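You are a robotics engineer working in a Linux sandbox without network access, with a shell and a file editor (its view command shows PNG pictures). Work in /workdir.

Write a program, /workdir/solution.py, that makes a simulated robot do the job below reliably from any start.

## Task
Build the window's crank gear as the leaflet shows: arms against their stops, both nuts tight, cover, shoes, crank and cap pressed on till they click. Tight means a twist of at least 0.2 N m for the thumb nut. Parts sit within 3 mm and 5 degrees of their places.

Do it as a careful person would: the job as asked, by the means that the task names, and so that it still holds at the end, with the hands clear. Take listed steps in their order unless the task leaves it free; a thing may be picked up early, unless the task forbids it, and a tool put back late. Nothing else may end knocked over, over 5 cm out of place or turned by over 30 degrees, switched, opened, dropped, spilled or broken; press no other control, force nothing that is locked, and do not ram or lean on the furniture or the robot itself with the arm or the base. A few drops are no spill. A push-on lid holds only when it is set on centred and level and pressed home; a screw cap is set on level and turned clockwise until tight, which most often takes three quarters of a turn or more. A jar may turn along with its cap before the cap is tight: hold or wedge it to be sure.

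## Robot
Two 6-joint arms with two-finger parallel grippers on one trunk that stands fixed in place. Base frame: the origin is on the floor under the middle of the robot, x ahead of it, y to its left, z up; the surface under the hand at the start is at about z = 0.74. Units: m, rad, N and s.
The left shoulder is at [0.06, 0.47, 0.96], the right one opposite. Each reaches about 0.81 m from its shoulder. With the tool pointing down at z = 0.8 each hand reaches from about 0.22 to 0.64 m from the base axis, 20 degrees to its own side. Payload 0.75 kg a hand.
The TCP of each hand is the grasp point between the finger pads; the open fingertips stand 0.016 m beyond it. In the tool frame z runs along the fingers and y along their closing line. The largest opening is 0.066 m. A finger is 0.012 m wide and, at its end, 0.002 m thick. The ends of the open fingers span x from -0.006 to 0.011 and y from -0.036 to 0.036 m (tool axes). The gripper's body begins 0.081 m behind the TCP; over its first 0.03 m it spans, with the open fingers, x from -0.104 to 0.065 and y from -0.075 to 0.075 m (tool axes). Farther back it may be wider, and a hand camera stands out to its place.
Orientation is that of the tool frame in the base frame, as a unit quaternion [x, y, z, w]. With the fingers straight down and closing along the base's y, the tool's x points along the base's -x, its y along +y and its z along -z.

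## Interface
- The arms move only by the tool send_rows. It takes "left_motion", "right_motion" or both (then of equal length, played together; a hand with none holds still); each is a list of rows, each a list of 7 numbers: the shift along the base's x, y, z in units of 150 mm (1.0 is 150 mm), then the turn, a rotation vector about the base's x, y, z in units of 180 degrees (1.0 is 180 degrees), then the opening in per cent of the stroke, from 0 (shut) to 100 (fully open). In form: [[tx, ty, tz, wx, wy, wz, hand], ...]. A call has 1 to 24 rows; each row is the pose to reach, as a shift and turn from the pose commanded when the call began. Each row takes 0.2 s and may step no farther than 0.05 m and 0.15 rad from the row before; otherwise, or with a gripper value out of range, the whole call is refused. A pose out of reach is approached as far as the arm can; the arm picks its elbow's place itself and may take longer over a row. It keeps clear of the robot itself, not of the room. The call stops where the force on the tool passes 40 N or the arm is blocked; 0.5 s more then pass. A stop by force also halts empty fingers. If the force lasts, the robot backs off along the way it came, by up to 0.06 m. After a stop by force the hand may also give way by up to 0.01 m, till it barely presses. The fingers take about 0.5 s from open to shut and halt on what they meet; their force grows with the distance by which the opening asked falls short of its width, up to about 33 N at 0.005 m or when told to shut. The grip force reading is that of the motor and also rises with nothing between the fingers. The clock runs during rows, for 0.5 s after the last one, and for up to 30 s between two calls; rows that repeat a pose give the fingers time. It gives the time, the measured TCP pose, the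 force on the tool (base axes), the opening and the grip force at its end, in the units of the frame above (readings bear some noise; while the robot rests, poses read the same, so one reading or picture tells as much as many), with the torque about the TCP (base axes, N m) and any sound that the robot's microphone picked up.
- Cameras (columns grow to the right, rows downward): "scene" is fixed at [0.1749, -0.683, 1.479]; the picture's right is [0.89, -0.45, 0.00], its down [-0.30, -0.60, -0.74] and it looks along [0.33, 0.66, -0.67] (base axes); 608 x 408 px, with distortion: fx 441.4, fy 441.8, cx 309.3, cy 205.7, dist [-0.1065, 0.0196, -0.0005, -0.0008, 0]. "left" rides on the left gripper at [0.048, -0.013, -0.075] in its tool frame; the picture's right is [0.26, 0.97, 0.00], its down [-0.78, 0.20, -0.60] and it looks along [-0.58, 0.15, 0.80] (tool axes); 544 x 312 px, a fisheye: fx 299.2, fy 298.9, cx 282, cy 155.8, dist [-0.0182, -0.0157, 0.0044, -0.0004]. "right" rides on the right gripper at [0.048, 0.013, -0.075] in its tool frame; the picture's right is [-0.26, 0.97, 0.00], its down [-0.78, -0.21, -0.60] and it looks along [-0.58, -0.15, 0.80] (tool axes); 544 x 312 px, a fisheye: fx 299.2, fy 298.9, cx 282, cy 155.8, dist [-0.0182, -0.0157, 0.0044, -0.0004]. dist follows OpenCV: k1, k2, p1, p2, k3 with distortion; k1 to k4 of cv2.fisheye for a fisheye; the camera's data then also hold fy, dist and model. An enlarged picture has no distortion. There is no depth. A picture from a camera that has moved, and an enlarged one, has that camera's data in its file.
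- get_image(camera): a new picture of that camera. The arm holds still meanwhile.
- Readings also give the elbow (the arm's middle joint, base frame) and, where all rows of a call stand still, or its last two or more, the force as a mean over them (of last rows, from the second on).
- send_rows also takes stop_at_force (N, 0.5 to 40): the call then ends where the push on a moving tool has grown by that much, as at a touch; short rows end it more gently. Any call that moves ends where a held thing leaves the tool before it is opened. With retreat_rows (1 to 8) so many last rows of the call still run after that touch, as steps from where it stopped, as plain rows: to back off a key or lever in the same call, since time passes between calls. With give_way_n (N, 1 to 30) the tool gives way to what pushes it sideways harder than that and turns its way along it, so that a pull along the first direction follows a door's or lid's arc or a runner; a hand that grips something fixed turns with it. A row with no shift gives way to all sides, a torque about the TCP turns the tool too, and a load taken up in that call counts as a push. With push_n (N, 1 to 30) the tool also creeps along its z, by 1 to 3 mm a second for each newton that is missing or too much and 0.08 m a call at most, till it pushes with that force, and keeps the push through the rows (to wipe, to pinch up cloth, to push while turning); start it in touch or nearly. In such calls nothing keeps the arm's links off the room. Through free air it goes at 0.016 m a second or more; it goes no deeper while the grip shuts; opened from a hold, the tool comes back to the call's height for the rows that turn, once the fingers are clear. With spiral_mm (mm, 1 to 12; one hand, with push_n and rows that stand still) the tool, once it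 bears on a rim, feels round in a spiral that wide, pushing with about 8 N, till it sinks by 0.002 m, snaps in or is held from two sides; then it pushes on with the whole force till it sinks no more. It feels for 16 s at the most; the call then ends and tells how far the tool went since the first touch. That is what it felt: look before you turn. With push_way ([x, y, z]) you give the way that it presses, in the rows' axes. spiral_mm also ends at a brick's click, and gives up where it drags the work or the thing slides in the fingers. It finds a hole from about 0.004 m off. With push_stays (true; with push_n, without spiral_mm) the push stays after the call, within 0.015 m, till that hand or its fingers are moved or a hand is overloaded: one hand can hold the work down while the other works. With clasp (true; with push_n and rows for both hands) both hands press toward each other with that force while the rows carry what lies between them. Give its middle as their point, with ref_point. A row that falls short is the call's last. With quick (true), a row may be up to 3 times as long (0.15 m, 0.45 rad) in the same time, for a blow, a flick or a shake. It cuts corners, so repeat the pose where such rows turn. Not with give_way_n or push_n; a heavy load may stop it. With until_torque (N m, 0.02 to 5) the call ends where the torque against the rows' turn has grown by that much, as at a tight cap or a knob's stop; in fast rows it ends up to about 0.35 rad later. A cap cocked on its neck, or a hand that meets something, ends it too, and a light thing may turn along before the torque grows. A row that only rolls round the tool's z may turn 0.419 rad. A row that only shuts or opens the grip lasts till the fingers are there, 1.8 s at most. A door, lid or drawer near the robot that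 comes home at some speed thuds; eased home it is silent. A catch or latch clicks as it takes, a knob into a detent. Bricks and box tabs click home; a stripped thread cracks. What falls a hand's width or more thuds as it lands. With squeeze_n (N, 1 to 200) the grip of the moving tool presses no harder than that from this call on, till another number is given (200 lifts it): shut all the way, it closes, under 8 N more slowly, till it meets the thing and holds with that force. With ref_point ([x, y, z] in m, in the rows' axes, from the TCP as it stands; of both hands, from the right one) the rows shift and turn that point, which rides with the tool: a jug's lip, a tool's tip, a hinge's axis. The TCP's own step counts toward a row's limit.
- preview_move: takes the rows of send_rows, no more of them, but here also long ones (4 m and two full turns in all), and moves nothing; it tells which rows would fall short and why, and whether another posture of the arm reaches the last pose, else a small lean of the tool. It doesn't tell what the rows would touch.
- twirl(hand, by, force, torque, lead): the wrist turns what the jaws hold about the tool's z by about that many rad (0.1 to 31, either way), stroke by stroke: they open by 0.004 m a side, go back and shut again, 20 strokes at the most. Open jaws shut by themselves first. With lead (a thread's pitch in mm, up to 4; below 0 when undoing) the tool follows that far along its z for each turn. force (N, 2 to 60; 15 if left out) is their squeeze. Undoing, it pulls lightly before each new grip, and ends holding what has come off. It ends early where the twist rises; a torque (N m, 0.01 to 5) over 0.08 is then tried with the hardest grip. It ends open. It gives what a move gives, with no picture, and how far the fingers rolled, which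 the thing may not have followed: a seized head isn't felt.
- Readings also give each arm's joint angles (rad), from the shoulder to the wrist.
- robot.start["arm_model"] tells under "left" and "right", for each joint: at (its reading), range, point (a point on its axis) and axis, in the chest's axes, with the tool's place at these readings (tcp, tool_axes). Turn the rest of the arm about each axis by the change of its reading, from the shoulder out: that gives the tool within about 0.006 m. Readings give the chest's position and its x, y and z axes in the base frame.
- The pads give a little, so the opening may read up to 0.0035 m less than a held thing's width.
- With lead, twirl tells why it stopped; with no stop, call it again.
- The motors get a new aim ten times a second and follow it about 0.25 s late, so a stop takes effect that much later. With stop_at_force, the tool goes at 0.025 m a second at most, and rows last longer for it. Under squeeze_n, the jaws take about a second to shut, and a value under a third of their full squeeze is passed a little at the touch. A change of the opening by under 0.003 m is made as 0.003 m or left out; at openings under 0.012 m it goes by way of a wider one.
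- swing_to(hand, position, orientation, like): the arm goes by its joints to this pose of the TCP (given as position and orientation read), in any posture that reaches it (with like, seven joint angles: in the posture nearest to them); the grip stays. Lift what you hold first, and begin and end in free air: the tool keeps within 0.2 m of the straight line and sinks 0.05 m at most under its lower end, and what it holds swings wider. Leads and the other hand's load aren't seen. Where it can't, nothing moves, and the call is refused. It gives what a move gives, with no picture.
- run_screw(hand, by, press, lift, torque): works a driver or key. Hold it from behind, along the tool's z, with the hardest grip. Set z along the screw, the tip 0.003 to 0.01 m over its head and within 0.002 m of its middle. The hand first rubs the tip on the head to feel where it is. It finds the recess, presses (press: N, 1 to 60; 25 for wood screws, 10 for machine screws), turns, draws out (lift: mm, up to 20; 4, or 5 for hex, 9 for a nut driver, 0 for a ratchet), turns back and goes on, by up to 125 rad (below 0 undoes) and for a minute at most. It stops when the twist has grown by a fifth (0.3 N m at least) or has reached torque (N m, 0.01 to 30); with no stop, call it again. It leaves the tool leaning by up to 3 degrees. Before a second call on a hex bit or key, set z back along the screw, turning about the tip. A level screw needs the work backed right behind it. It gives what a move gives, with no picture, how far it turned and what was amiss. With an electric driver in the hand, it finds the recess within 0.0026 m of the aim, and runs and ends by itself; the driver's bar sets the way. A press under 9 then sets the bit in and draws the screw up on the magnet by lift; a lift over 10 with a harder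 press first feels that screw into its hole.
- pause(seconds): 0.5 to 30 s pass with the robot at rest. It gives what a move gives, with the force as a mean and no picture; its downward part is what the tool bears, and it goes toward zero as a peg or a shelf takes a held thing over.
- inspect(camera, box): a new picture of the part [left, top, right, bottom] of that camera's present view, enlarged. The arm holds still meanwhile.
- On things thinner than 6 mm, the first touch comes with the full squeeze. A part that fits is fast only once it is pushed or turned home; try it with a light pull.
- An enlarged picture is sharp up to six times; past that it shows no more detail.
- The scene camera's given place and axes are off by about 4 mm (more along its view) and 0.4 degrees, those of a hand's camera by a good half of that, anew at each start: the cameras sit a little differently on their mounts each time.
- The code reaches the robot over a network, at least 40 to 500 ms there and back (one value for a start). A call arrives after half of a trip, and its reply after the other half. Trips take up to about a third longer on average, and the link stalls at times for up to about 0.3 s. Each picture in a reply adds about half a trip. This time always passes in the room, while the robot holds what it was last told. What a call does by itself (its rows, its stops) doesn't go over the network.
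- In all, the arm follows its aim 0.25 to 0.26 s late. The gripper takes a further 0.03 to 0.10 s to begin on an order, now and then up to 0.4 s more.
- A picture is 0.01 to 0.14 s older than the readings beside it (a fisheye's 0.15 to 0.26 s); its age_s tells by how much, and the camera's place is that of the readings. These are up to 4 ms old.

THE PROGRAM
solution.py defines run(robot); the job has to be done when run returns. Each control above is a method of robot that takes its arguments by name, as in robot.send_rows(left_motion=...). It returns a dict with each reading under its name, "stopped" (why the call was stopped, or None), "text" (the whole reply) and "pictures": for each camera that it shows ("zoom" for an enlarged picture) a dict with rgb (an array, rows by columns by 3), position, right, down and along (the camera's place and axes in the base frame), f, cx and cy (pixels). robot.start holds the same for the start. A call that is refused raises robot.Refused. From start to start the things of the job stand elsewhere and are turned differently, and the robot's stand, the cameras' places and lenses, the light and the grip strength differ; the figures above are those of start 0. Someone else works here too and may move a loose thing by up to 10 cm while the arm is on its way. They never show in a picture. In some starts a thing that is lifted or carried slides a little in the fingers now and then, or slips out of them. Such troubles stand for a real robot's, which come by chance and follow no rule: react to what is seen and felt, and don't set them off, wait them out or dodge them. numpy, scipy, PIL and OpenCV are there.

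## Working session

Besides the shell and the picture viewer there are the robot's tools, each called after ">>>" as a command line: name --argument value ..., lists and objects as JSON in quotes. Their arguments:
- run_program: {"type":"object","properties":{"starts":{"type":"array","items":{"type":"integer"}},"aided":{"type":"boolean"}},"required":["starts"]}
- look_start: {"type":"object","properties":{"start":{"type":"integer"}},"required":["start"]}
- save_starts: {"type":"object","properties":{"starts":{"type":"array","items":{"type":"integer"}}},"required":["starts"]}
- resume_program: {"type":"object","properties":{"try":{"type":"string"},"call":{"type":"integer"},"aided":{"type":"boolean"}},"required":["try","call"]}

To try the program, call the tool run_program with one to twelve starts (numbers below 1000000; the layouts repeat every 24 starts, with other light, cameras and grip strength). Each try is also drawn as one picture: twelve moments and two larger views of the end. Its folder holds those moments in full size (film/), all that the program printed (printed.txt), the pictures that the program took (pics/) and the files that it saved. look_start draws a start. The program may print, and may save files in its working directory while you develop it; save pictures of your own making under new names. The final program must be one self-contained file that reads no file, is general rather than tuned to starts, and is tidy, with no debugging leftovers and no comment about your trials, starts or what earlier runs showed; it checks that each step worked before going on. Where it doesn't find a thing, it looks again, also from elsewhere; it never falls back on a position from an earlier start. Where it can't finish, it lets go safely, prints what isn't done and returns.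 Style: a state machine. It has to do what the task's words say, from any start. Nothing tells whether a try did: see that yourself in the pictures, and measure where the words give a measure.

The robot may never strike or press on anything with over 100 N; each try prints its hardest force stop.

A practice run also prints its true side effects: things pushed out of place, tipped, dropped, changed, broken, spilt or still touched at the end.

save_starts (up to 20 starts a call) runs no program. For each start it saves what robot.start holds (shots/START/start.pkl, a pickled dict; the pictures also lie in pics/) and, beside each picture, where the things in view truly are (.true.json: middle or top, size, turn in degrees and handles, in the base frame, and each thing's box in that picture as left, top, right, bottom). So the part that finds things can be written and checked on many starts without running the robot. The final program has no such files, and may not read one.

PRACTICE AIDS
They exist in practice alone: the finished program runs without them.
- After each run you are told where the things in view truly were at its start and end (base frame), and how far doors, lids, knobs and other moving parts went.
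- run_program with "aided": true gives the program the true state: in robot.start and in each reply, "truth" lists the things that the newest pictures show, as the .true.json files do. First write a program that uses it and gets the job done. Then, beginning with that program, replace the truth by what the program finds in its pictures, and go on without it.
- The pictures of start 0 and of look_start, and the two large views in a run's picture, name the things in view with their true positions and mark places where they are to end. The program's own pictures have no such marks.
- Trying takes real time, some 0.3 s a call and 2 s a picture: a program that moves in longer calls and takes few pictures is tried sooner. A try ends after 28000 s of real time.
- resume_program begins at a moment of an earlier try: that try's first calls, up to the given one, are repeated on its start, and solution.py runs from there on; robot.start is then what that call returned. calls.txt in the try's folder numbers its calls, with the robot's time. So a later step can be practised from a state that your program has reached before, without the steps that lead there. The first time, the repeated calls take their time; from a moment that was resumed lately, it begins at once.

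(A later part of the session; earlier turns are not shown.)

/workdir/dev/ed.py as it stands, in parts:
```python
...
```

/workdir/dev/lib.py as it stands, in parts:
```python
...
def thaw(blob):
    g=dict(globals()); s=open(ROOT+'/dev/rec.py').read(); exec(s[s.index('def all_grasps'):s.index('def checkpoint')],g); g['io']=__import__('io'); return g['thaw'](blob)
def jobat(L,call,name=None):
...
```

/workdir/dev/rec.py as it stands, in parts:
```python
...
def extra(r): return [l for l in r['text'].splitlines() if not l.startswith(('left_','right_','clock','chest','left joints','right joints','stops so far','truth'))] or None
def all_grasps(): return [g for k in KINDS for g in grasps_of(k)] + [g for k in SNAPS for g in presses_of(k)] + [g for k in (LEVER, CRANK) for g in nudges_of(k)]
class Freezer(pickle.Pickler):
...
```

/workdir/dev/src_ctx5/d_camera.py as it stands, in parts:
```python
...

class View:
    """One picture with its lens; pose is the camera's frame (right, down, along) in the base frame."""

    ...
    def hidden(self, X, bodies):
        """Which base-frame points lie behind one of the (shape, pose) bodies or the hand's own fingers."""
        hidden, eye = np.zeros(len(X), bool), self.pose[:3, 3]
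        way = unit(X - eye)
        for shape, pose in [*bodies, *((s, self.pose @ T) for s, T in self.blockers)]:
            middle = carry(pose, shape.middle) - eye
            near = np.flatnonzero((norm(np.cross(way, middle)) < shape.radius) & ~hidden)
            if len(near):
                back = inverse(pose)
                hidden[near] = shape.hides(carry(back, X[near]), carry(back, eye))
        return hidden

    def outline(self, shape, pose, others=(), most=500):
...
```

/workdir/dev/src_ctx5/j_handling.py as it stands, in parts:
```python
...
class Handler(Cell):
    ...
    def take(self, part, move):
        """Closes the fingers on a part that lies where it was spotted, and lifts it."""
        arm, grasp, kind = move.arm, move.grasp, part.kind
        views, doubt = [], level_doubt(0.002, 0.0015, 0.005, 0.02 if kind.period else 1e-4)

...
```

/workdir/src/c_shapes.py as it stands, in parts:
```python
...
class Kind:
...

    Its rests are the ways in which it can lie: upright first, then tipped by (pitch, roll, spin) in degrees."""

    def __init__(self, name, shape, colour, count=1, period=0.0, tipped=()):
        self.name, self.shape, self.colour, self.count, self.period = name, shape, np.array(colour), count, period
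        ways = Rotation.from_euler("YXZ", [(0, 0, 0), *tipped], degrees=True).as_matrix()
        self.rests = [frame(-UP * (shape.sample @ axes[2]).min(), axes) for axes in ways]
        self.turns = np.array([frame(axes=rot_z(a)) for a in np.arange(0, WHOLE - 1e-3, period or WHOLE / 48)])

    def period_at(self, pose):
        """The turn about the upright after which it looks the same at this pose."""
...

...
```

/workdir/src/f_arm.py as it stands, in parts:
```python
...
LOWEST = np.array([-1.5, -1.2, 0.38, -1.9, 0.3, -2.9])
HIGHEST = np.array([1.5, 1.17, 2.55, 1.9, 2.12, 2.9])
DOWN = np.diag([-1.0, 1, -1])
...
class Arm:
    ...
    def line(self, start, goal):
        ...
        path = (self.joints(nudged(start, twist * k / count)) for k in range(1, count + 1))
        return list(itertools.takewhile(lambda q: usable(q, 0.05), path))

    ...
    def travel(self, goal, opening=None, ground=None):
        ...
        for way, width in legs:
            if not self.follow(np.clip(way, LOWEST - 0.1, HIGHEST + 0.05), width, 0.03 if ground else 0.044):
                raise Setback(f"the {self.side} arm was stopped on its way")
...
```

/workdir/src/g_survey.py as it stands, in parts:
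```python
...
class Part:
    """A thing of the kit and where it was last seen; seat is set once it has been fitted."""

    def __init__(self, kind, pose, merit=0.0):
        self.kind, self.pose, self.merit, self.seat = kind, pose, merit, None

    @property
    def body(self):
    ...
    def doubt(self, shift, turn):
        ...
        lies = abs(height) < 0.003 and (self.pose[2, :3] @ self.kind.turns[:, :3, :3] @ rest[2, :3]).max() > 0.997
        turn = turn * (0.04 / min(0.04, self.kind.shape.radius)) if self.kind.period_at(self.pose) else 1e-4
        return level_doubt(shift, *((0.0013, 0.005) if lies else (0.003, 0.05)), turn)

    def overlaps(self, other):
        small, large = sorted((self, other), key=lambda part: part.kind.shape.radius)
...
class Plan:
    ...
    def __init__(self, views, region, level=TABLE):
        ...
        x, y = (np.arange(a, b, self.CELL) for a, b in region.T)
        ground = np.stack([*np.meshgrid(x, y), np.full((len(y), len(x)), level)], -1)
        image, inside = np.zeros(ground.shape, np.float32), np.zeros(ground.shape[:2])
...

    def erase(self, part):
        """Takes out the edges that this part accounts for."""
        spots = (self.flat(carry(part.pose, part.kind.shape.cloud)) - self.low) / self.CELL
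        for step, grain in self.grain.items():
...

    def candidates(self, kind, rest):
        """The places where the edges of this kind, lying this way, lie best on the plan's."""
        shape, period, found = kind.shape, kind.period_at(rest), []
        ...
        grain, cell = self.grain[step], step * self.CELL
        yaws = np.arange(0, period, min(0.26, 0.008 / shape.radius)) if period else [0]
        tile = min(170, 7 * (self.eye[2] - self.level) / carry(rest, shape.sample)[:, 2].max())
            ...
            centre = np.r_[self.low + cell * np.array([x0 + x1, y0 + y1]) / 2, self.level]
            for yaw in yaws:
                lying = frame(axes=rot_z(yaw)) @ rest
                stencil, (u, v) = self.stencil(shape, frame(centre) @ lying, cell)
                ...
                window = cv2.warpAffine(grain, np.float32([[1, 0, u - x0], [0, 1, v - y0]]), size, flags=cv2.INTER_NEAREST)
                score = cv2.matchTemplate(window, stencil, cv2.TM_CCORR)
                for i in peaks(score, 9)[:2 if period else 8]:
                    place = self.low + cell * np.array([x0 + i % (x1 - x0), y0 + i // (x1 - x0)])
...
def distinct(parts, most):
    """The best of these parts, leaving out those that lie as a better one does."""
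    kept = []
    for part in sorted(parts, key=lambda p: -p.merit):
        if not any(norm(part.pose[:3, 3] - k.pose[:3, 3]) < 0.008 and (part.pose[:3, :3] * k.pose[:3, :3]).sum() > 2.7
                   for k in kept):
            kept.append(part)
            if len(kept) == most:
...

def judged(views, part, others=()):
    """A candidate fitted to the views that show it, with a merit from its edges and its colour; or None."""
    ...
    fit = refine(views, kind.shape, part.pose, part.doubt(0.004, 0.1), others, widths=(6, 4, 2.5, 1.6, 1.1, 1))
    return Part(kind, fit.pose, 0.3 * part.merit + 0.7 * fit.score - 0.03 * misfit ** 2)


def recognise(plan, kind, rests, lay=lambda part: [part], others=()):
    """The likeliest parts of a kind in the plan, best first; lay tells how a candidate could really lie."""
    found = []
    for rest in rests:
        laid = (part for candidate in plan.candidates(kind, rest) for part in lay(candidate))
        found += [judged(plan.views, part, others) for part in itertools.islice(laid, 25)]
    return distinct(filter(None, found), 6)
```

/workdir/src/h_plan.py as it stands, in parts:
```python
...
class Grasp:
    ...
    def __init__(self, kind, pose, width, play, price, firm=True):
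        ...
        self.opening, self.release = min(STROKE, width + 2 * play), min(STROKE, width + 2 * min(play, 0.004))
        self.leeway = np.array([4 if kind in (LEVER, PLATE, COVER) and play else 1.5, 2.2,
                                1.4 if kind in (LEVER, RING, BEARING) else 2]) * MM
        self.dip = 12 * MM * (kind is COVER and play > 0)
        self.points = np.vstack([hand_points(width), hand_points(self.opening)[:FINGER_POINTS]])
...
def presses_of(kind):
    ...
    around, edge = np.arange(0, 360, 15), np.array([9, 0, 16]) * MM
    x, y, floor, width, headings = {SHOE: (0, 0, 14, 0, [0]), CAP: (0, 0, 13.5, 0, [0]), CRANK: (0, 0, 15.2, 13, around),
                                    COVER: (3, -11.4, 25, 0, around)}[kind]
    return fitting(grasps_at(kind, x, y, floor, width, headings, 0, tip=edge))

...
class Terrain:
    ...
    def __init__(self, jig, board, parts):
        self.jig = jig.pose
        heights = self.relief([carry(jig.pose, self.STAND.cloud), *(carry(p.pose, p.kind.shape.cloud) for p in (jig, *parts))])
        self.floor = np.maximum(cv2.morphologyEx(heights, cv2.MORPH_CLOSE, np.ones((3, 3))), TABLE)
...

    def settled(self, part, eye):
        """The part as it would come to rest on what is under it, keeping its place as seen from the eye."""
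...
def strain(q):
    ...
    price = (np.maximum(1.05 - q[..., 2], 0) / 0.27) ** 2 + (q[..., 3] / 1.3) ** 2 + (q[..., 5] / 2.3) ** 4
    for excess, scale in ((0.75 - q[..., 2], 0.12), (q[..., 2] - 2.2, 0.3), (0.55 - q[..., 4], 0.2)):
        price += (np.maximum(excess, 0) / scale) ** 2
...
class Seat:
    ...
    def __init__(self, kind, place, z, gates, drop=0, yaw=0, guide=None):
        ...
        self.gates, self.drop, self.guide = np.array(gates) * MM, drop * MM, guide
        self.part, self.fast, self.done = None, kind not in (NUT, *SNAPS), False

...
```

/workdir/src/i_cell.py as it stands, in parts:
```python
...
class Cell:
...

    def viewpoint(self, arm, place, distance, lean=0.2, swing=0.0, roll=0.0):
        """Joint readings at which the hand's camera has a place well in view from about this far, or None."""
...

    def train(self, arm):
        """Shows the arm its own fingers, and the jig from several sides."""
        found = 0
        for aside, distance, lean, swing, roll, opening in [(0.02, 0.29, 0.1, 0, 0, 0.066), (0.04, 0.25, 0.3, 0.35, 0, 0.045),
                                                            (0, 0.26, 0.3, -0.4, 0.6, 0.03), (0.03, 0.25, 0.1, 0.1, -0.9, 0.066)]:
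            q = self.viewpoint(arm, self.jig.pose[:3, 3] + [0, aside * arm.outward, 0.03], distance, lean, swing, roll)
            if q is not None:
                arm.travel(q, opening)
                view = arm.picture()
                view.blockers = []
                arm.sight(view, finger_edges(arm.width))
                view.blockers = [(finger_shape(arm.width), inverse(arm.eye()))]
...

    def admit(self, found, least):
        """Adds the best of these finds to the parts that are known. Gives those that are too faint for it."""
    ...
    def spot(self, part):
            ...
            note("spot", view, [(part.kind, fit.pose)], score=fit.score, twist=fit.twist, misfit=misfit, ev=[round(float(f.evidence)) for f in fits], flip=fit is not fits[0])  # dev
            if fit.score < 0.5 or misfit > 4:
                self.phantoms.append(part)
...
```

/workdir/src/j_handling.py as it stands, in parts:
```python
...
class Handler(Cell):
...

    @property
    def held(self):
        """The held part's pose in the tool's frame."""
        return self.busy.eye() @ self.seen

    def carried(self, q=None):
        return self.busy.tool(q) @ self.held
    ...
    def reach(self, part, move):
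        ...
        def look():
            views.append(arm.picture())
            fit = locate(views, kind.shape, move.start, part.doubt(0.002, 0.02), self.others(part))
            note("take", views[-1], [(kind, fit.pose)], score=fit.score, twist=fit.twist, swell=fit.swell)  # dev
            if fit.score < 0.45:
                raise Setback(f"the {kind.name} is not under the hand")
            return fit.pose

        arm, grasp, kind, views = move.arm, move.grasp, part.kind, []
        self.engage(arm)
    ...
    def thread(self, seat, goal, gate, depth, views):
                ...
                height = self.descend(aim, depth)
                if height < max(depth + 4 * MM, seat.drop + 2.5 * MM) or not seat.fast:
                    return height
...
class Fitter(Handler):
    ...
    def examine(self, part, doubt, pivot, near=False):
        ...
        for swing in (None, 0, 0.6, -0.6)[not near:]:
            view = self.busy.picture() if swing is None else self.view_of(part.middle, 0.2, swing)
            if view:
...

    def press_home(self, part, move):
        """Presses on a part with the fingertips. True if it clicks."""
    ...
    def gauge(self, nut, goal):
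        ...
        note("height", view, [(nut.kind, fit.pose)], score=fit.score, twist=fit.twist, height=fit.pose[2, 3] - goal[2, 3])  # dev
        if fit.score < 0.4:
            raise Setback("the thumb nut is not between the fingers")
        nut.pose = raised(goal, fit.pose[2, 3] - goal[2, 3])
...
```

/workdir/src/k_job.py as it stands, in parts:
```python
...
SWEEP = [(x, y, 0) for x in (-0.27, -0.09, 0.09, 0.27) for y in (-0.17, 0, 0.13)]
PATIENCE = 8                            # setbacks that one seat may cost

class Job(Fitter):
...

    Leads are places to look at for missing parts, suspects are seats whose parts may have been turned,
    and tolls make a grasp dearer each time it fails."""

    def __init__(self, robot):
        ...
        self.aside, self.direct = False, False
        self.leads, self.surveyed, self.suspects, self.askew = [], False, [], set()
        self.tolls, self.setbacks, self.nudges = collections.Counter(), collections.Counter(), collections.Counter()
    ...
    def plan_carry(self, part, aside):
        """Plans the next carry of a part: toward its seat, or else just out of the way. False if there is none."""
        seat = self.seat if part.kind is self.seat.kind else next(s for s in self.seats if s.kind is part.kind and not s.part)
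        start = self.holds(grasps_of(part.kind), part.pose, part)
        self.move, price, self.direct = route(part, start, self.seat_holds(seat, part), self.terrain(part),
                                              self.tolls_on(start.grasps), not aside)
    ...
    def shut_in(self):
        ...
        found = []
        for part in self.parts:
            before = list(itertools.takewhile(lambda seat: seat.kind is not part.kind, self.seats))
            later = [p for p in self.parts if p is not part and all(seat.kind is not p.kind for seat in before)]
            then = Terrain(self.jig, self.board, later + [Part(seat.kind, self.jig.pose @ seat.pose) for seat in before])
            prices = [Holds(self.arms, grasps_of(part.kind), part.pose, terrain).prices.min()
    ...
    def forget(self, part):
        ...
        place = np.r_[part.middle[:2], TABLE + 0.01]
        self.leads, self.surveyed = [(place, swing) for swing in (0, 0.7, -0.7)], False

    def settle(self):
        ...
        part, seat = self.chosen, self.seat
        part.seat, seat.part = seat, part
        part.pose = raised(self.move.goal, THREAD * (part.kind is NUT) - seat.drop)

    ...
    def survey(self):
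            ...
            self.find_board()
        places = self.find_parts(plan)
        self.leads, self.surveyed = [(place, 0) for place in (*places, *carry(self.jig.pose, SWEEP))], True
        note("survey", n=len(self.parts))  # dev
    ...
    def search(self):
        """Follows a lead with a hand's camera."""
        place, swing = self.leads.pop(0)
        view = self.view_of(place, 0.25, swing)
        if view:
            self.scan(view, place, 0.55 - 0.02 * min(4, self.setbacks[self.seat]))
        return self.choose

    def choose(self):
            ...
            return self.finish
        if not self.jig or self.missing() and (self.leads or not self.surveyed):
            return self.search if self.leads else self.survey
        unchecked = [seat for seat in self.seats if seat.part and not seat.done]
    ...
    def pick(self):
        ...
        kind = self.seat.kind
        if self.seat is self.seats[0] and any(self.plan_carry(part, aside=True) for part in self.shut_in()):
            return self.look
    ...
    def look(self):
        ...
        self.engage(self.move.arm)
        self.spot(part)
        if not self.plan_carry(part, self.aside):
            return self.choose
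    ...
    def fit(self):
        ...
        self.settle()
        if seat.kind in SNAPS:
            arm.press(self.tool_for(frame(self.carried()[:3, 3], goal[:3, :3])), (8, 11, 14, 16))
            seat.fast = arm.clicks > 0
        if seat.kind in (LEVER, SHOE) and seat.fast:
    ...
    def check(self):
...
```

```bash
cd /workdir && cp -r src dev/src_ctx8 && python - <<'E'
import sys; sys.path.insert(0,'dev')
from ed import sub
# --- joint limits
sub('f_arm.py','''HIGHEST = np.array([1.5, 1.17, 2.55, 1.9, 2.12, 2.9])''','''HIGHEST = np.array([1.5, 1.21, 2.55, 1.9, 2.12, 2.9])
OVERRUN = np.array([0.05, 0.02, 0.05, 0.05, 0.05, 0.05])''')
sub('f_arm.py','usable(q, 0.05), path','usable(q, OVERRUN), path')
sub('f_arm.py','HIGHEST + 0.05), width','HIGHEST + OVERRUN), width')
sub('h_plan.py','''(q[..., 2] - 2.2, 0.3), (0.55 - q[..., 4], 0.2)):''','''(q[..., 2] - 2.2, 0.3), (0.55 - q[..., 4], 0.2), (q[..., 1] - 1.14, 0.04)):''')
# --- single view at the grasp
sub('j_handling.py','''            views.append(arm.picture())
            fit = locate(views, kind.shape, move.start, part.doubt(0.002, 0.02), self.others(part))
            note("take", views[-1],''','''            view = arm.picture()
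            fit = locate([view], kind.shape, move.start, part.doubt(0.002, 0.02), self.others(part))
            note("take", view,''')
sub('j_handling.py','''            if fit.score < 0.45:
                raise Setback(f"the {kind.name} is not under''','''            if fit.score < 0.4:
                raise Setback(f"the {kind.name} is not under''')
sub('j_handling.py','''        arm, grasp, kind, views = move.arm, move.grasp, part.kind, []''','''        arm, grasp, kind = move.arm, move.grasp, part.kind''')
# --- cover
sub('j_handling.py','''                if height < max(depth + 4 * MM, seat.drop + 2.5 * MM) or not seat.fast:''','''                if height < max(depth + 4 * MM, seat.drop + 2.5 * MM, 10.5 * MM * (not seat.fast)):''')
sub('j_handling.py','''    def press_home(self, part, move):''','''    def snap(self, goal):
        """Presses the held part home where it stands."""
        self.busy.press(self.tool_for(frame(self.carried()[:3, 3], goal[:3, :3])), (8, 11, 14, 16))

    def snap_centred(self, goal):
        """Presses home a held part that has play and clicks only in the middle, setting it there anew for each try."""
        arm, aim = self.busy, raised(goal, 1 * MM)
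        for leeway in (1 * MM, 0, 0, 0):
            for _ in range(4):
                if arm.clicks or norm(gap(self.carried(), aim) * [1, 1, 0.3, 0, 0, 0.05]) < leeway:
                    break
                arm.land(self.tool_for(aim), 0.004)
                note("centre", off=gap(self.carried(), goal))  # dev
                leeway = max(leeway + 0.2 * MM, 1 * MM)
            arm.press(self.tool_for(frame([*aim[:2, 3], self.carried()[2, 3]], aim[:3, :3])), (8, 11, 14, 17, 20))
            if arm.clicks:
                break
            aside = np.clip(-0.5 * gap(self.carried(), goal)[:2], -0.7 * MM, 0.7 * MM)
            aim = frame([*aside, 1 * MM]) @ goal
            self.study(arm.picture())

    def press_home(self, part, move):''')
sub('h_plan.py','''    x, y, floor, width, headings = {SHOE: (0, 0, 14, 0, [0]), CAP: (0, 0, 13.5, 0, [0]), CRANK: (0, 0, 15.2, 13, around),
                                    COVER: (3, -11.4, 25, 0, around)}[kind]
    return fitting(grasps_at(kind, x, y, floor, width, headings, 0, tip=edge))''','''    floor, width, headings = {SHOE: (14, 0, [0]), CAP: (13.5, 0, [0]), CRANK: (15.2, 13, around)}[kind]
    return fitting(grasps_at(kind, 0, 0, floor, width, headings, 0, tip=edge))''')
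sub('h_plan.py','''4 if kind in (LEVER, PLATE, COVER) and play else 1.5''','''4 if kind in (LEVER, PLATE, COVER) else 1.5''')
sub('h_plan.py','''12 * MM * (kind is COVER and play > 0)''','''12 * MM * (kind is COVER)''')
sub('h_plan.py','''        self.part, self.fast, self.done = None, kind not in (NUT, *SNAPS), False''','''        self.part, self.fast, self.done, self.presses = None, kind not in (NUT, *SNAPS), False, 0''')
sub('k_job.py','''        if seat.kind in SNAPS:
            arm.press(self.tool_for(frame(self.carried()[:3, 3], goal[:3, :3])), (8, 11, 14, 16))
            seat.fast = arm.clicks > 0
        if seat.kind in (LEVER, SHOE) and seat.fast:''','''        if seat.kind in SNAPS:
            (self.snap_centred if seat.kind is COVER else self.snap)(goal)
        if seat.kind is LEVER or seat.kind is SHOE and arm.clicks:''')
sub('k_job.py','''        part.seat, seat.part = seat, part
''','''        part.seat, seat.part, seat.presses = seat, part, 0
        seat.fast |= part.kind in SNAPS and self.busy.clicks > 0
''')
sub('k_job.py','''        if not seat.fast:
            part.pose = raised(goal, height) if kind is NUT else pose
            return self.screw if kind is NUT else self.press
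        if height > 2.2 * MM and not locked:''','''        if not seat.fast and kind is not COVER and seat.presses < 2:
            part.pose = raised(goal, height) if kind is NUT else pose
            return self.screw if kind is NUT else self.press
        if not seat.fast or height > 2.2 * MM and not locked:
            print(f"the {kind.name} is not home and has to be set on again")''')
sub('k_job.py','''        seat = self.seat
        seat.fast = self.press_home''','''        seat = self.seat
        seat.presses += 1
        seat.fast = self.press_home''')
sub('dev/rec.py','[g for k in SNAPS for g in presses_of(k)]','[g for k in (SHOE, CRANK, CAP) for g in presses_of(k)]')
# --- shut in
sub('k_job.py','''        for part in self.parts:
            before = list''','''        for part in self.parts:
            if part.seat or part.kind is self.seat.kind or carry(inverse(self.jig.pose), part.middle)[1] < -0.12:
                continue
            before = list''')
sub('k_job.py','''        if self.seat is self.seats[0] and any(''','''        if self.setbacks[self.seat] < 3 and any(''')
# --- finder
sub('d_camera.py','''        hidden, eye = np.zeros(len(X), bool), self.pose[:3, 3]
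        way = unit(X - eye)
        for shape, pose in [*bodies, *((s, self.pose @ T) for s, T in self.blockers)]:
            middle = carry(pose, shape.middle) - eye
            near = np.flatnonzero((norm(np.cross(way, middle)) < shape.radius) & ~hidden)
            if len(near):
                back = inverse(pose)
                hidden[near] = shape.hides(carry(back, X[near]), carry(back, eye))
        return hidden
''','''        return screened(X, self.pose[:3, 3], [*bodies, *((s, self.pose @ T) for s, T in self.blockers)])
''')
sub('d_camera.py','''class View:''','''def screened(X, eye, bodies):
    """Which of the points X the (shape, pose) bodies hide from an eye."""
    hidden, way = np.zeros(len(X), bool), unit(X - eye)
    for shape, pose in bodies:
        middle = carry(pose, shape.middle) - eye
        near = np.flatnonzero((norm(np.cross(way, middle)) < shape.radius) & ~hidden)
        if len(near):
            back = inverse(pose)
            hidden[near] = shape.hides(carry(back, X[near]), carry(back, eye))
    return hidden


class View:''')
sub('c_shapes.py','''    Its rests are the ways in which it can lie: upright first, then tipped by (pitch, roll, spin) in degrees."""''','''    Its rests are the ways in which it can lie: upright first, then tipped by (pitch, roll, spin) in degrees.
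    A round one may also come to lean against something."""''')
sub('c_shapes.py','''        ways = Rotation.from_euler("YXZ", [(0, 0, 0), *tipped], degrees=True).as_matrix()
        self.rests = [frame(-UP * (shape.sample @ axes[2]).min(), axes) for axes in ways]
''','''        self.rests = [self.lying(*angles) for angles in [(0, 0, 0), *tipped]]
        self.leanings = [] if period else [self.lying(pitch, 0, 0) for pitch in (30, 60, 122, 150)[:4 if HEADLONG in tipped else 2]]
''')
sub('c_shapes.py','''    def period_at(self, pose):''','''    def lying(self, *angles):
        axes = Rotation.from_euler("YXZ", angles, degrees=True).as_matrix()
        return frame(-UP * (self.shape.sample @ axes[2]).min(), axes)

    def period_at(self, pose):''')
sub('g_survey.py','''    """A thing of the kit and where it was last seen; seat is set once it has been fitted."""

    def __init__(self, kind, pose, merit=0.0):
        self.kind, self.pose, self.merit, self.seat = kind, pose, merit, None''','''    """A thing of the kit and where it was last seen; seat is set once it has been fitted.

    One that was found in a picture has a merit, and the place of the eye that saw it."""

    def __init__(self, kind, pose, merit=0.0, eye=None):
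        self.kind, self.pose, self.merit, self.eye, self.seat = kind, pose, merit, eye, None''')
sub('g_survey.py','''        turn = turn * (0.04 / min(0.04, self.kind.shape.radius)) if self.kind.period_at(self.pose) else 1e-4
        return level_doubt(shift, *((0.0013, 0.005) if lies else (0.003, 0.05)), turn)''','''        turn *= 0.04 / min(0.04, self.kind.shape.radius)
        height, tilt = (0.0012, 0.005) if lies else (0.003, max(0.05, turn))
        return level_doubt(shift, height, tilt, turn if self.kind.period_at(self.pose) else 1e-4)''')
sub('g_survey.py','''        ground = np.stack([*np.meshgrid(x, y), np.full((len(y), len(x)), level)], -1)''','''        self.ground = ground = np.stack([*np.meshgrid(x, y), np.full((len(y), len(x)), level)], -1)''')
sub('g_survey.py','''    def erase(self, part):
        """Takes out the edges that this part accounts for."""
        spots = (self.flat(carry(part.pose, part.kind.shape.cloud)) - self.low) / self.CELL''','''    def erase(self, points):
        """Takes out the edges that these points account for."""
        spots = (self.flat(points) - self.low) / self.CELL''')
sub('g_survey.py','''    def candidates(self, kind, rest):
        """The places where the edges of this kind, lying this way, lie best on the plan's."""''','''    def candidates(self, kind, rest, room):
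        """The places within the room where the edges of this kind, lying this way, lie best on the plan's."""''')
sub('g_survey.py','''        yaws = np.arange(0, period''','''        room = room & grain.any(2) if step == 1 else room[::2, ::2]
        yaws = np.arange(0, period''') if 0 else None
sub('g_survey.py','''            for yaw in yaws:
                lying''','''            free = room[::step, ::step][y0:y1, x0:x1]
            for yaw in yaws if free.any() and grain[y0:y1, x0:x1].any() else ():
                lying''')
sub('g_survey.py','''cv2.TM_CCORR)
''','''cv2.TM_CCORR) * free
''')
sub('g_survey.py','''    return Part(kind, fit.pose, 0.3 * part.merit + 0.7 * fit.score - 0.03 * misfit ** 2)''','''    return Part(kind, fit.pose, 0.3 * part.merit + 0.7 * fit.score - 0.03 * misfit ** 2, views[0].pose[:3, 3])''')
sub('g_survey.py','''def recognise(plan, kind, rests, lay=lambda part: [part], others=()):
    """The likeliest parts of a kind in the plan, best first; lay tells how a candidate could really lie."""
    found = []
    for rest in rests:
        laid = (part for candidate in plan.candidates(kind, rest) for part in lay(candidate))''','''def recognise(plan, kind, rests, lay=lambda part: [part], others=(), room=True):
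    """The likeliest parts of a kind in the plan, best first; lay tells how a candidate could really lie."""
    found, room = [], np.broadcast_to(room, plan.ground.shape[:2])
    for rest in rests:
        laid = (part for candidate in plan.candidates(kind, rest, room) for part in lay(candidate))''')
sub('g_survey.py','''    def overlaps(self, other):''','''    @property
    def cloud(self):
        return carry(self.pose, self.kind.shape.cloud)

    def overlaps(self, other):''') if 0 else None
sub('g_survey.py','''    @property
    def rest(self):''','''    @property
    def cloud(self):
        return carry(self.pose, self.kind.shape.cloud)

    @property
    def rest(self):''')
sub('h_plan.py','''*(carry(p.pose, p.kind.shape.cloud) for p in (jig, *parts))])''','''*(part.cloud for part in (jig, *parts))])''')
sub('h_plan.py','''    def settled(self, part, eye):''','''    def rooms(self, places, radius):
        """At which of these places a thing of a radius could lie, and at which it could lean against something."""
        around, cells, level = np.ones((2 * int(0.7 * radius / MM) + 1,) * 2), self.cells(places), places[..., 2]
        low, high = (spread_out(self.floor, around)[cells] - level for spread_out in (cv2.erode, cv2.dilate))
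        return (low < 0.005) & (high > -0.005), (low < 0.005) & (high > 0.003) & (high - low > 0.003)

    def settled(self, part, eye):''')
s=open('src/i_cell.py').read()
a=s.index('    def viewpoint('); b=s.index('    def train(')
s=s[:a]+'''    def viewpoint(self, arm, ground, place, distance, lean, swing, roll=0.0):
        """Joint readings at which the hand's camera has a place well in view from about this far, or None."""
        heading = np.arctan2(*(place - arm.shoulder[:3, 3])[1::-1]) + swing
        for farther, tilt in itertools.product((0, 0.04, 0.08), sorted(np.arange(-0.4, 0.7, 0.05), key=lambda t: abs(t - lean))):
            axes = attitude(heading, tilt) @ rot_z(roll)
            eye = frame(axes=axes) @ arm.eye()
            q = arm.joints(frame(place - (distance + farther) * unit(eye[:3, 2] + 0.15 * eye[:3, 1]) - eye[:3, 3], axes))
            if usable(q) and 0.7 < q[2] < 2.45:
                points = arm.extent(q)
                if not near_body(points - 0.01) and (points[:, 2] > ground(points)).all():
                    return q
        return None

    def view_from(self, arm, q):
        self.engage(arm)
        arm.travel(q, STROKE)
        return arm.picture()

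    def view_of(self, place, distance, lean, swing):
        """A picture of a place by a hand's camera, that of the busy arm if it gets there; or None."""
        for arm in sorted(self.arms, key=lambda a: (a is not self.busy, -a.outward * place[1])):
            if (q := self.viewpoint(arm, self.terrain().ground, place, distance, lean, swing)) is not None:
                return self.view_from(arm, q)
        return None

    def view_on(self, part):
        """A close picture of a part, from where it is least hidden and from another side than it was found from; or None."""
        ground, middle, points, choices = self.terrain().ground, part.middle, thinned(part.points, 60), []
        for arm, lean, swing in itertools.product(self.arms, (0.2, -0.2), (0, 0.7, -0.7)):
            if (q := self.viewpoint(arm, ground, middle, 0.2 + 0.6 * part.kind.shape.radius, lean, swing)) is not None:
                eye = (arm.tool(q) @ arm.eye())[:3, 3]
                price = screened(points, eye, self.others(part)).mean() + 2 * norm(eye - middle) + 0.1 * (abs(swing) - lean)
                if part.eye is not None:
                    price += max(0, 0.4 - norm(unit(eye - middle) - unit(part.eye - middle)))
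                choices.append((price + 0.5 * (arm is not self.busy), arm, q))
        return self.view_from(*min(choices, key=lambda choice: choice[0])[1:]) if choices else None

'''+s[b:]
s=s.replace('''        found = 0
        for aside''','''        found, ground = 0, self.terrain().ground
        for aside''').replace('self.viewpoint(arm, self.jig.pose[:3, 3] + [0','self.viewpoint(arm, ground, self.jig.pose[:3, 3] + [0')
a=s.index('    def admit(')
s=s[:a]+'''    def credible(self, found, least=0.45):
        """The finds that could be missing parts, best first."""
        def merit(part):
            return part.merit - 0.12 * sum(p.kind is part.kind and part.overlaps(p) for p in self.phantoms)

        return sorted((p for p in found if merit(p) > least and self.missing([p.kind]) and self.may_lie(p)), key=merit)[::-1]

    def find_parts(self, plan):
        """Finds missing parts in the scene camera's plan, large ones first. Gives the faint or tipped finds."""
        def lay(part):
            return [part] if self.may_lie(part) else []

        for kinds, ways, least in ((KINDS[:5], 1, 0.55), (KINDS[5:], 1, 0.66), (KINDS, None, np.inf)):
            for part in (self.jig, *self.parts):
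                plan.erase(part.cloud)
            found = [part for kind in self.missing(kinds)
                     for part in recognise(plan, kind, kind.rests[:None if kind is CRANK else ways], lay)]
            while clear := self.credible(found, least):
                self.parts.append(clear[0])
        return self.credible(found, 0.4)

    def scan(self, view, place):
        """What may be missing parts in a hand camera's picture of a place: on the table, or on or against what is there."""
        def lay(part):
            clearance = terrain.clearance(part.points)
            ways = [part] * int(clearance < 0.003)
            if clearance < -0.002:
                ways.append(terrain.settled(part, view.pose[:3, 3]))
            return filter(self.may_lie, ways)

        terrain, region, bodies, found = self.terrain(), np.clip(place[:2] + [[-0.16], [0.16]], *BENCH), self.others(), []
        known = np.vstack([carry(pose, view.outline(shape, pose, bodies, 3000)[0]) for shape, pose in bodies])
        for level, area in [(TABLE, region), *terrain.levels(region)]:
            plan = Plan([view], area + [[-0.03], [0.03]], level)
            plan.erase(known)
            for kind in self.missing():
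                for ways, room in zip((kind.rests, kind.leanings), terrain.rooms(plan.ground, kind.shape.radius)):
                    found += recognise(plan, kind, ways, lay, bodies, room)
            if len(self.credible(found, 0.68)) >= len(self.missing()):
                break
        note("scan", view, [(p.kind, p.pose) for p in self.credible(found, 0.3)[:3]], found=[(p.kind.name, round(float(p.merit), 2)) for p in self.credible(found, 0.3)[:3]])  # dev
        return self.credible(found)[:4]

    def spot(self, part, view, least):
        """Takes from a close picture where a loose part lies and which way round. False if it is not there."""
        fits = [locate([view], part.kind.shape, pose, part.doubt(0.005, 0.06), self.others(part)) for pose in part.lookalikes]
        fit = fits[np.argmax([f.evidence * trust for f, trust in zip(fits, (1.1, 1))])]
        seen = Part(part.kind, fit.pose)
        misfit = colour_misfit([view], seen)
        note("spot", view, [(part.kind, fit.pose)], score=fit.score, twist=fit.twist, misfit=misfit, ev=[round(float(f.evidence)) for f in fits], flip=fit is not fits[0])  # dev
        if fit.score < least or misfit > 4 or any(p is not part and p.kind is part.kind and seen.overlaps(p) for p in self.parts):
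            self.phantoms.append(part)
            return False
        part.pose, part.eye = fit.pose, None
        return True
'''
open('src/i_cell.py','w').write(s)
sub('j_handling.py','self.view_of(part.middle, 0.2, swing)','self.view_of(part.middle, 0.2, 0.2, swing)')
sub('k_job.py','''        self.leads, self.surveyed, self.suspects, self.askew = [], False, [], set()''','''        self.finds, self.leads, self.surveyed, self.suspects, self.askew = [], [], False, [], set()''')
sub('k_job.py','''    Leads are places to look at for missing parts, suspects are seats whose parts may have been turned,
    and tolls make a grasp dearer each time it fails."""''','''    Leads are places to look at for missing parts, and finds are what may be such parts.
    Suspects are seats whose parts may have been turned, and tolls make a grasp dearer each time it fails."""''')
sub('k_job.py','''        self.leads, self.surveyed = [(place, swing) for swing in (0, 0.7, -0.7)], False''','''        self.finds, self.leads, self.surveyed = [], [(place, *side) for side in SIDES], False''')
sub('k_job.py','''PATIENCE = 8 ''','''SIDES = [(0, 0), (-0.2, 0.7), (-0.2, -0.7)]         # lean and swing of the hand for looking at a place
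PATIENCE = 8 ''')
sub('k_job.py','''        places = self.find_parts(plan)
        self.leads, self.surveyed = [(place, 0) for place in (*places, *carry(self.jig.pose, SWEEP))], True''','''        side = SIDES[int(self.setbacks[self.seat]) % len(SIDES)]
        self.finds, self.surveyed = self.find_parts(plan)[:5], True
        self.leads = [(place, *side) for place in carry(self.jig.pose, SWEEP)]''')
sub('k_job.py','''        place, swing = self.leads.pop(0)
        view = self.view_of(place, 0.25, swing)
        if view:
            self.scan(view, place, 0.55 - 0.02 * min(4, self.setbacks[self.seat]))
        return self.choose
''','''        place, lean, swing = self.leads.pop(0)
        view = self.view_of(place, 0.25, lean, swing)
        self.finds = self.scan(view, place) if view else []
        return self.choose

    def verify(self):
        """Looks at the likeliest find from another side, and round about it if it proves false."""
        find = self.finds.pop(0)
        view = self.view_on(find)
        if view and self.spot(find, view, 0.55 - 0.015 * min(4, self.setbacks[self.seat])) and self.may_lie(find):
            self.parts.append(find)
        elif view:
            self.phantoms += [find] * (find not in self.phantoms)
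            self.finds += self.scan(view, find.middle)
        self.finds = self.credible(self.finds, 0.4)[:4]
        return self.choose
''')
sub('k_job.py','''        if not self.jig or self.missing() and (self.leads or not self.surveyed):
            return self.search if self.leads else self.survey''','''        if not self.jig or self.missing() and (self.finds or self.leads or not self.surveyed):
            return self.verify if self.finds else self.search if self.leads else self.survey''')
sub('k_job.py','''        self.spot(part)
''','''        view = self.view_on(part)
        if view and not self.spot(part, view, 0.48):
            raise Setback(f"the {part.kind.name} is not where it was")
''')
E
cat > dev/a_tmp.py <<'E'
from lib import *
import collections
S=collections.defaultdict(list)
for run in sorted(glob.glob(ROOT+'/runs/02[12]_*')):
    L=pickle.load(open(run+'/log.pkl','rb'))
    for e in L:
        if e[0]=='note' and e[2]=='spot': S[e[1]['items'][0][0]].append((e[1]['score'],e[1]['misfit'],run[-7:],e[3]))
for k,v in S.items(): v.sort(); print(k,' '.join(f'{a:.2f}/{m:.1f}' + (f'({r[5:]}:{c})' if a<.62 else '') for a,m,r,c in v[:9]), 'med',round(v[len(v)//2][0],2))
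E
cd dev; python a_tmp.py
```

```text
bearing 0.72/0.8 0.73/0.6 0.74/0.5 0.75/0.6 0.76/0.5 0.76/0.6 0.77/0.7 0.78/0.4 0.79/0.6 med 0.79
bushing 0.80/0.2 0.81/0.5 0.81/0.3 0.81/1.1 0.81/0.2 0.82/0.5 0.82/0.6 0.82/0.2 0.82/0.6 med 0.85
toothed arm 0.13/0.7(t0:265) 0.17/1.0(t0:235) 0.29/0.5(t0:271) 0.55/0.7(t5:208) 0.58/0.3(t6:259) 0.60/0.4(25:171) 0.62/0.7(t3:204) 0.63/0.7 0.65/0.4 med 0.71
spacer ring 0.74/0.3 0.75/0.6 0.75/0.3 0.76/0.4 0.76/0.3 0.76/0.7 0.76/0.2 0.76/0.2 0.76/0.5 med 0.8
spindle 0.59/0.2(25:387) 0.64/0.1 0.65/0.1 0.66/0.3 0.66/0.3 0.66/0.4 0.66/0.2 0.69/1.1 0.69/0.1 med 0.69
top plate 0.76/1.0 0.79/0.6 0.82/0.6 0.83/0.1 0.83/0.1 0.84/0.1 0.84/0.2 0.84/0.6 0.84/0.2 med 0.84
thumb nut 0.13/2.6(t0:691) 0.26/2.8(t0:679) 0.69/1.1 0.72/1.4 0.73/1.0 0.74/0.7 0.75/1.1 0.75/1.3 0.76/1.1 med 0.8
collar 0.83/0.1 0.85/1.0 0.85/0.1 0.86/1.4 0.86/0.3 0.87/0.2 0.88/0.4 0.88/0.5 0.88/0.2 med 0.88
cover 0.69/0.3 0.71/0.7 0.75/0.1 0.76/0.5 0.77/0.8 0.79/0.3 0.85/0.5 0.86/0.3 0.88/0.1 med 0.85
shoe 0.68/0.2 0.69/0.3 0.71/0.3 0.73/0.4 0.74/0.3 0.74/0.2 0.75/0.7 0.75/1.6 0.75/0.4 med 0.78
crank 0.63/0.5 0.68/0.1 0.69/0.2 0.69/0.9 0.71/0.4 0.71/0.3 0.72/0.1 0.73/0.8 0.73/1.2 med 0.73
cap 0.02/1.3(t3:1078) 0.03/0.9(t3:1137) 0.07/0.9(t3:1111) 0.07/0.9(t3:1092) 0.14/1.3(t3:1084) 0.64/0.3 0.65/0.5 0.66/0.4 0.67/0.4 med 0.66
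```

```bash
cd /workdir && python - <<'E'
import sys; sys.path.insert(0,'dev')
from ed import sub
sub('i_cell.py','def spot(self, part, view, least):','def spot(self, part, view):')
sub('i_cell.py','fit.score < least or misfit > 4','fit.score < 0.5 or misfit > 4')
sub('i_cell.py','''            self.phantoms.append(part)
            return False''','''            return False''')
sub('k_job.py','''        if view and self.spot(find, view, 0.55 - 0.015 * min(4, self.setbacks[self.seat])) and self.may_lie(find):
            self.parts.append(find)
        elif view:
            self.phantoms += [find] * (find not in self.phantoms)
            self.finds += self.scan(view, find.middle)''','''        if view and self.spot(find, view) and self.may_lie(find):
            self.parts.append(find)
        else:
            self.phantoms.append(find)
            self.finds += self.scan(view, find.middle) if view else []''')
sub('k_job.py','''        if view and not self.spot(part, view, 0.48):
''','''        if view and not self.spot(part, view):
            self.phantoms.append(part)
''')
E
cat > dev/a_tmp.py <<'E'
from see import *
def fix(j):
    for p in [j.jig,*j.parts,*j.phantoms]: p.kind=KN[p.kind.name]; p.eye=None
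    return j
for run,a,b in (('022_start0',636,700),('022_start3',0,60),('022_start0',233,277)):
    d,L=loadlog(run); P=picfiles(d,L); done=set(); print(run)
    for e in L:
        if e[0]=='note' and e[2]=='scan' and a<=e[3]<=b and e[3] not in done and len(done)<5:
            done.add(e[3]); j=fix(jobat(L,e[3]-1,'search')); j.phantoms=[]; v=noteview(d,L,e[1],P); t=time.time()
            F=j.scan(v,j.leads[0][0]); tt=P[e[1]['call']][2]['truth']; tt=tt['things'] if isinstance(tt,dict) else tt
            print(e[3],f'{time.time()-t:.0f}s',[k.name for k in j.missing()],[(p.kind.name[-4:],round(float(p.merit),2),(p.middle*1e3).round().astype(int).tolist(),round(np.degrees(np.arccos(p.pose[2,2].clip(-1,1))))) for p in F])
E
cd dev; python a_tmp.py
```

```text
022_start0
636 69s ['thumb nut'] [(' nut', 0.67, [597, 113, 757], 71), (' nut', 0.66, [558, 83, 774], 6), (' nut', 0.66, [550, 76, 775], 41), (' nut', 0.65, [567, 88, 773], 164)]
640 53s ['thumb nut'] [(' nut', 0.53, [565, 197, 752], 31), (' nut', 0.47, [546, 228, 746], 41)]
662 14s ['thumb nut'] [(' nut', 0.8, [475, -108, 751], 44), (' nut', 0.78, [475, -108, 751], 44), (' nut', 0.78, [475, -108, 751], 44), (' nut', 0.73, [475, -108, 751], 44)]
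666 16s ['thumb nut'] [(' nut', 0.69, [473, -110, 749], 39), (' nut', 0.67, [473, -110, 749], 39), (' nut', 0.55, [562, 195, 753], 27), (' nut', 0.46, [558, 189, 756], 28)]
668 62s ['thumb nut'] []
022_start3
30 12s ['spacer ring', 'cap'] [('cap', 0.8, [534, -270, 751], 90), ('ring', 0.77, [599, -324, 744], 0), ('ring', 0.72, [540, -269, 753], 90), ('cap', 0.7, [607, -229, 751], 90)]
47 8s ['bearing'] [('ring', 0.79, [441, -120, 746], 0), ('ring', 0.7, [439, -120, 747], 90), ('ring', 0.65, [386, 19, 764], 62), ('ring', 0.64, [439, -121, 747], 90)]
022_start0
233 18s ['toothed arm'] [(' arm', 0.67, [493, 34, 779], 4), (' arm', 0.66, [488, 27, 782], 5), (' arm', 0.65, [491, 31, 772], 6), (' arm', 0.61, [500, 58, 777], 62)]
239 12s ['toothed arm'] [(' arm', 0.56, [515, -186, 759], 9), (' arm', 0.54, [555, -103, 776], 15), (' arm', 0.52, [606, -50, 762], 9), (' arm', 0.52, [547, -112, 772], 7)]
261 18s ['toothed arm'] [(' arm', 0.59, [482, -4, 790], 12), (' arm', 0.59, [486, 2, 777], 5), (' arm', 0.58, [517, -186, 759], 8), (' arm', 0.57, [517, -186, 759], 8)]
269 11s ['toothed arm'] [(' arm', 0.55, [530, -149, 764], 2), (' arm', 0.51, [655, -213, 754], 28), (' arm', 0.51, [593, -88, 771], 11), (' arm', 0.49, [537, -142, 775], 6)]
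275 17s ['toothed arm'] [(' arm', 0.59, [515, -187, 760], 7), (' arm', 0.57, [556, -262, 748], 32), (' arm', 0.52, [483, 8, 772], 12), (' arm', 0.51, [479, -7, 790], 9)]
```

```bash
cd /workdir && cat > dev/t_scan.py <<'E'
"""t_scan.py RUN:call ... -> /tmp/m.png : rerun scan on logged scan views"""
from see import *
def fix(j):
    for p in [j.jig,*j.parts,*j.phantoms]: p.kind=KN[p.kind.name]; p.eye=getattr(p,'eye',None)
    return j
if __name__=='__main__':
  ims=[]
  for a in sys.argv[1:]:
    run,call=a.split(':'); call=int(call); d,L=loadlog(run); P=picfiles(d,L)
    e=[e for e in L if e[0]=='note' and e[2]=='scan' and e[3]==call][0]
    j=fix(jobat(L,call-1)); j.phantoms=[]; v=noteview(d,L,e[1],P); t=time.time()
    F=j.scan(v,j.finds[0].middle if getattr(j,'finds',0) else j.leads[0][0])
    print(a,f'{time.time()-t:.0f}s',[(p.kind.name[-4:],round(float(p.merit),2),(p.middle*1e3).round().astype(int).tolist(),round(np.degrees(np.arccos(p.pose[2,2].clip(-1,1))))) for p in F])
    im=draw(v,[],1.3); 
    for i,p in enumerate(F):
        for u in v.project(carry(p.pose,v.outline(*p.body)[0])): cv2.circle(im,tuple(int(x) for x in (u+.5)*1.3),0,[(0,0,255),(0,255,0),(255,0,255),(0,255,255)][i%4],-1)
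    ims.append(im)
  while len(ims)%2: ims.append(ims[0]*0)
  cv2.imwrite('/tmp/m.png',np.vstack([np.hstack(ims[i:i+2]) for i in range(0,len(ims),2)]))
E
cd dev; python t_scan.py 022_start3:30 022_start0:636 022_start0:662 022_start0:233
```

```text
022_start3:30 12s [('cap', 0.8, [534, -270, 751], 90), ('ring', 0.77, [599, -324, 744], 0), ('ring', 0.72, [540, -269, 753], 90), ('cap', 0.7, [607, -229, 751], 90)]
022_start0:636 63s [(' nut', 0.67, [597, 113, 757], 71), (' nut', 0.66, [558, 83, 774], 6), (' nut', 0.66, [550, 76, 775], 41), (' nut', 0.65, [567, 88, 773], 164)]
022_start0:662 16s [(' nut', 0.8, [475, -108, 751], 44), (' nut', 0.78, [475, -108, 751], 44), (' nut', 0.78, [475, -108, 751], 44), (' nut', 0.73, [475, -108, 751], 44)]
022_start0:233 18s [(' arm', 0.67, [493, 34, 779], 4), (' arm', 0.66, [488, 27, 782], 5), (' arm', 0.65, [491, 31, 772], 6), (' arm', 0.61, [500, 58, 777], 62)]
```

View /tmp/m.png

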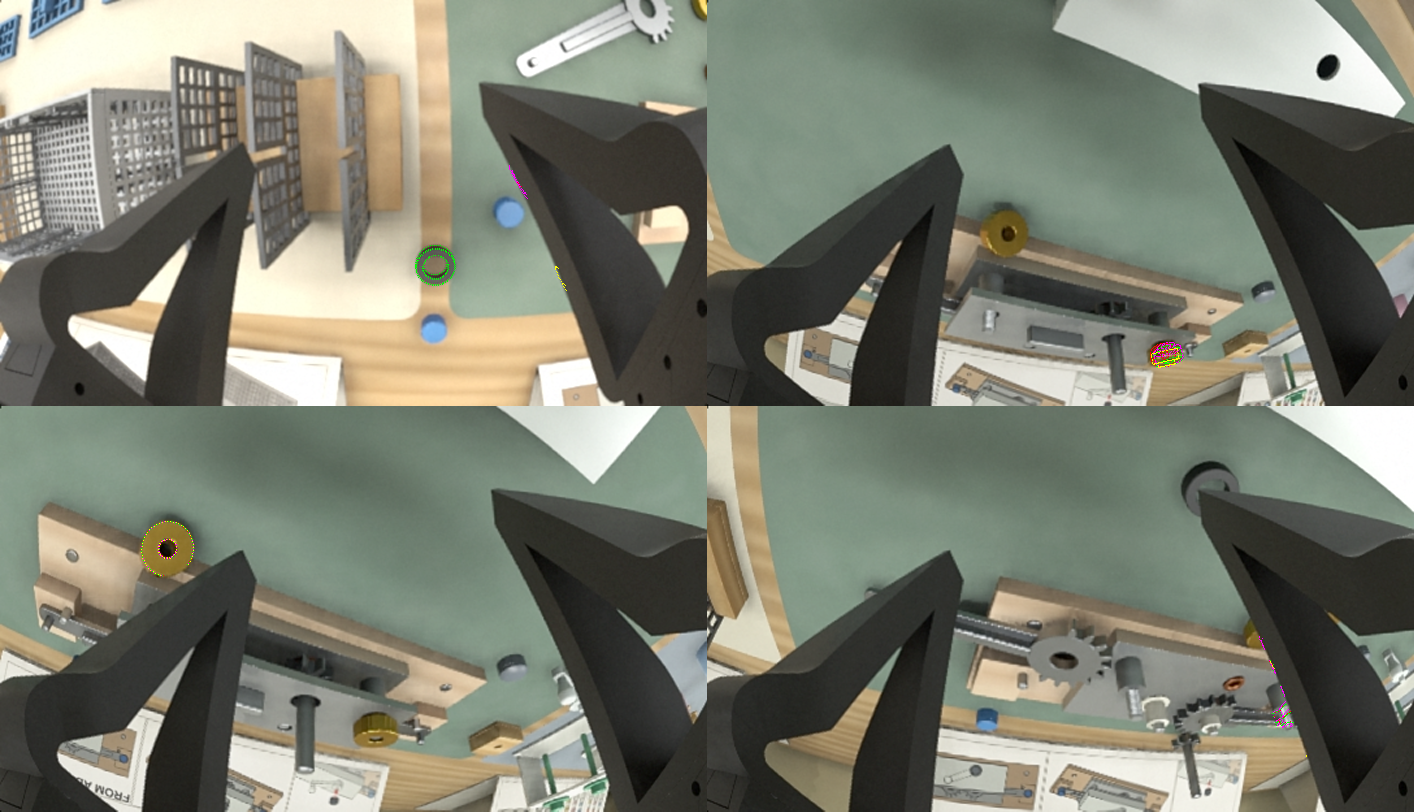

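```bash
cd /workdir && python - <<'E'
import sys; sys.path.insert(0,'dev')
from ed import sub
s=open('src/g_survey.py').read()
a=s.index('def judged('); b=s.index('def recognise(')
s=s[:a]+'''def shown_share(views, part, others):
    """How much of a part the views show."""
    points = thinned(part.points, 80)
    return (np.any([view.shows(view.project(points)) for view in views], 0) & ~views[0].hidden(points, others)).mean()


def judged(views, part, others=()):
    """A candidate fitted to the views that show it, with a merit from its edges and its colour; or None."""
    kind = part.kind
    views = [v for v in views if v.shows(v.project(part.middle), -0.5 * kind.shape.radius * v.scale_at(part.middle))]
    if not views or shown_share(views, part, others) < 0.3 or colour_misfit(views, part) > 4:
        return None
    fit = refine(views, kind.shape, part.pose, part.doubt(0.004, 0.1), others, widths=(6, 4, 2.5, 1.6, 1.1, 1))
    fitted = Part(kind, fit.pose, eye=views[0].pose[:3, 3])
    flaws = 0.03 * colour_misfit(views, fitted) ** 2 + 0.6 * max(0, 0.7 - shown_share(views, fitted, others))
    fitted.merit = 0.3 * part.merit + 0.7 * fit.score - min(flaws, 1)
    return fitted


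'''+s[b:]
s=s.replace('''        found += [judged(plan.views, part, others) for part in itertools.islice(laid, 25)]
    return distinct(filter(None, found), 6)''','''        found += itertools.islice(filter(None, (judged(plan.views, part, others) for part in laid)), 15)
    return distinct(found, 6)''')
open('src/g_survey.py','w').write(s)
sub('i_cell.py','''            plan.erase(known)
''','''            spots = plan.ground[::4, ::4].reshape(-1, 3)
            plan.erase(np.vstack([known, spots[view.hidden(spots, ())]]))
''')
sub('i_cell.py','''        return sorted((p for p in found if merit(p) > least and self.missing([p.kind]) and self.may_lie(p)), key=merit)[::-1]''','''        kept = []
        for part in sorted(found, key=merit, reverse=True):
            if merit(part) > least and self.missing([part.kind]) and self.may_lie(part) and not any(map(part.overlaps, kept)):
                kept.append(part)
        return kept''')
E
cd dev; python t_scan.py 022_start3:30 022_start0:636 022_start0:666 022_start0:233 022_start0:239 022_start0:261; python tr.py 022_start0 225 280 'window arm' | tail -5
```

```text
022_start3:30 18s [('ring', 0.77, [599, -324, 744], 0), ('cap', 0.65, [576, -376, 751], 90), ('cap', 0.57, [459, -379, 751], 90), ('cap', 0.53, [501, -371, 752], 90)]
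022_start0:636 71s [(' nut', 0.64, [474, -109, 754], 56), (' nut', 0.47, [482, 12, 806], 159)]
022_start0:666 64s [(' nut', 0.68, [473, -110, 749], 39), (' nut', 0.54, [562, 195, 753], 27)]
022_start0:233 15s [(' arm', 0.59, [511, -187, 762], 7)]
022_start0:239 10s [(' arm', 0.46, [650, -213, 758], 30)]
022_start0:261 15s [(' arm', 0.58, [517, -186, 759], 8), (' arm', 0.49, [656, -115, 759], 22), (' arm', 0.46, [608, -78, 779], 21), (' arm', 0.46, [561, -104, 790], 22)]
252 ndow arm [155.  -11.7  18.    0.   10. ]
253 ndow arm [-64.8  20.3  30.    0.    0. ]
253 ndow arm [156.  -12.7  35.    0.    9. ]
255 ndow arm [157.  -11.7  18.    0.    8. ]
256 ndow arm [-64.8  20.3  30.    0.    0. ]
```

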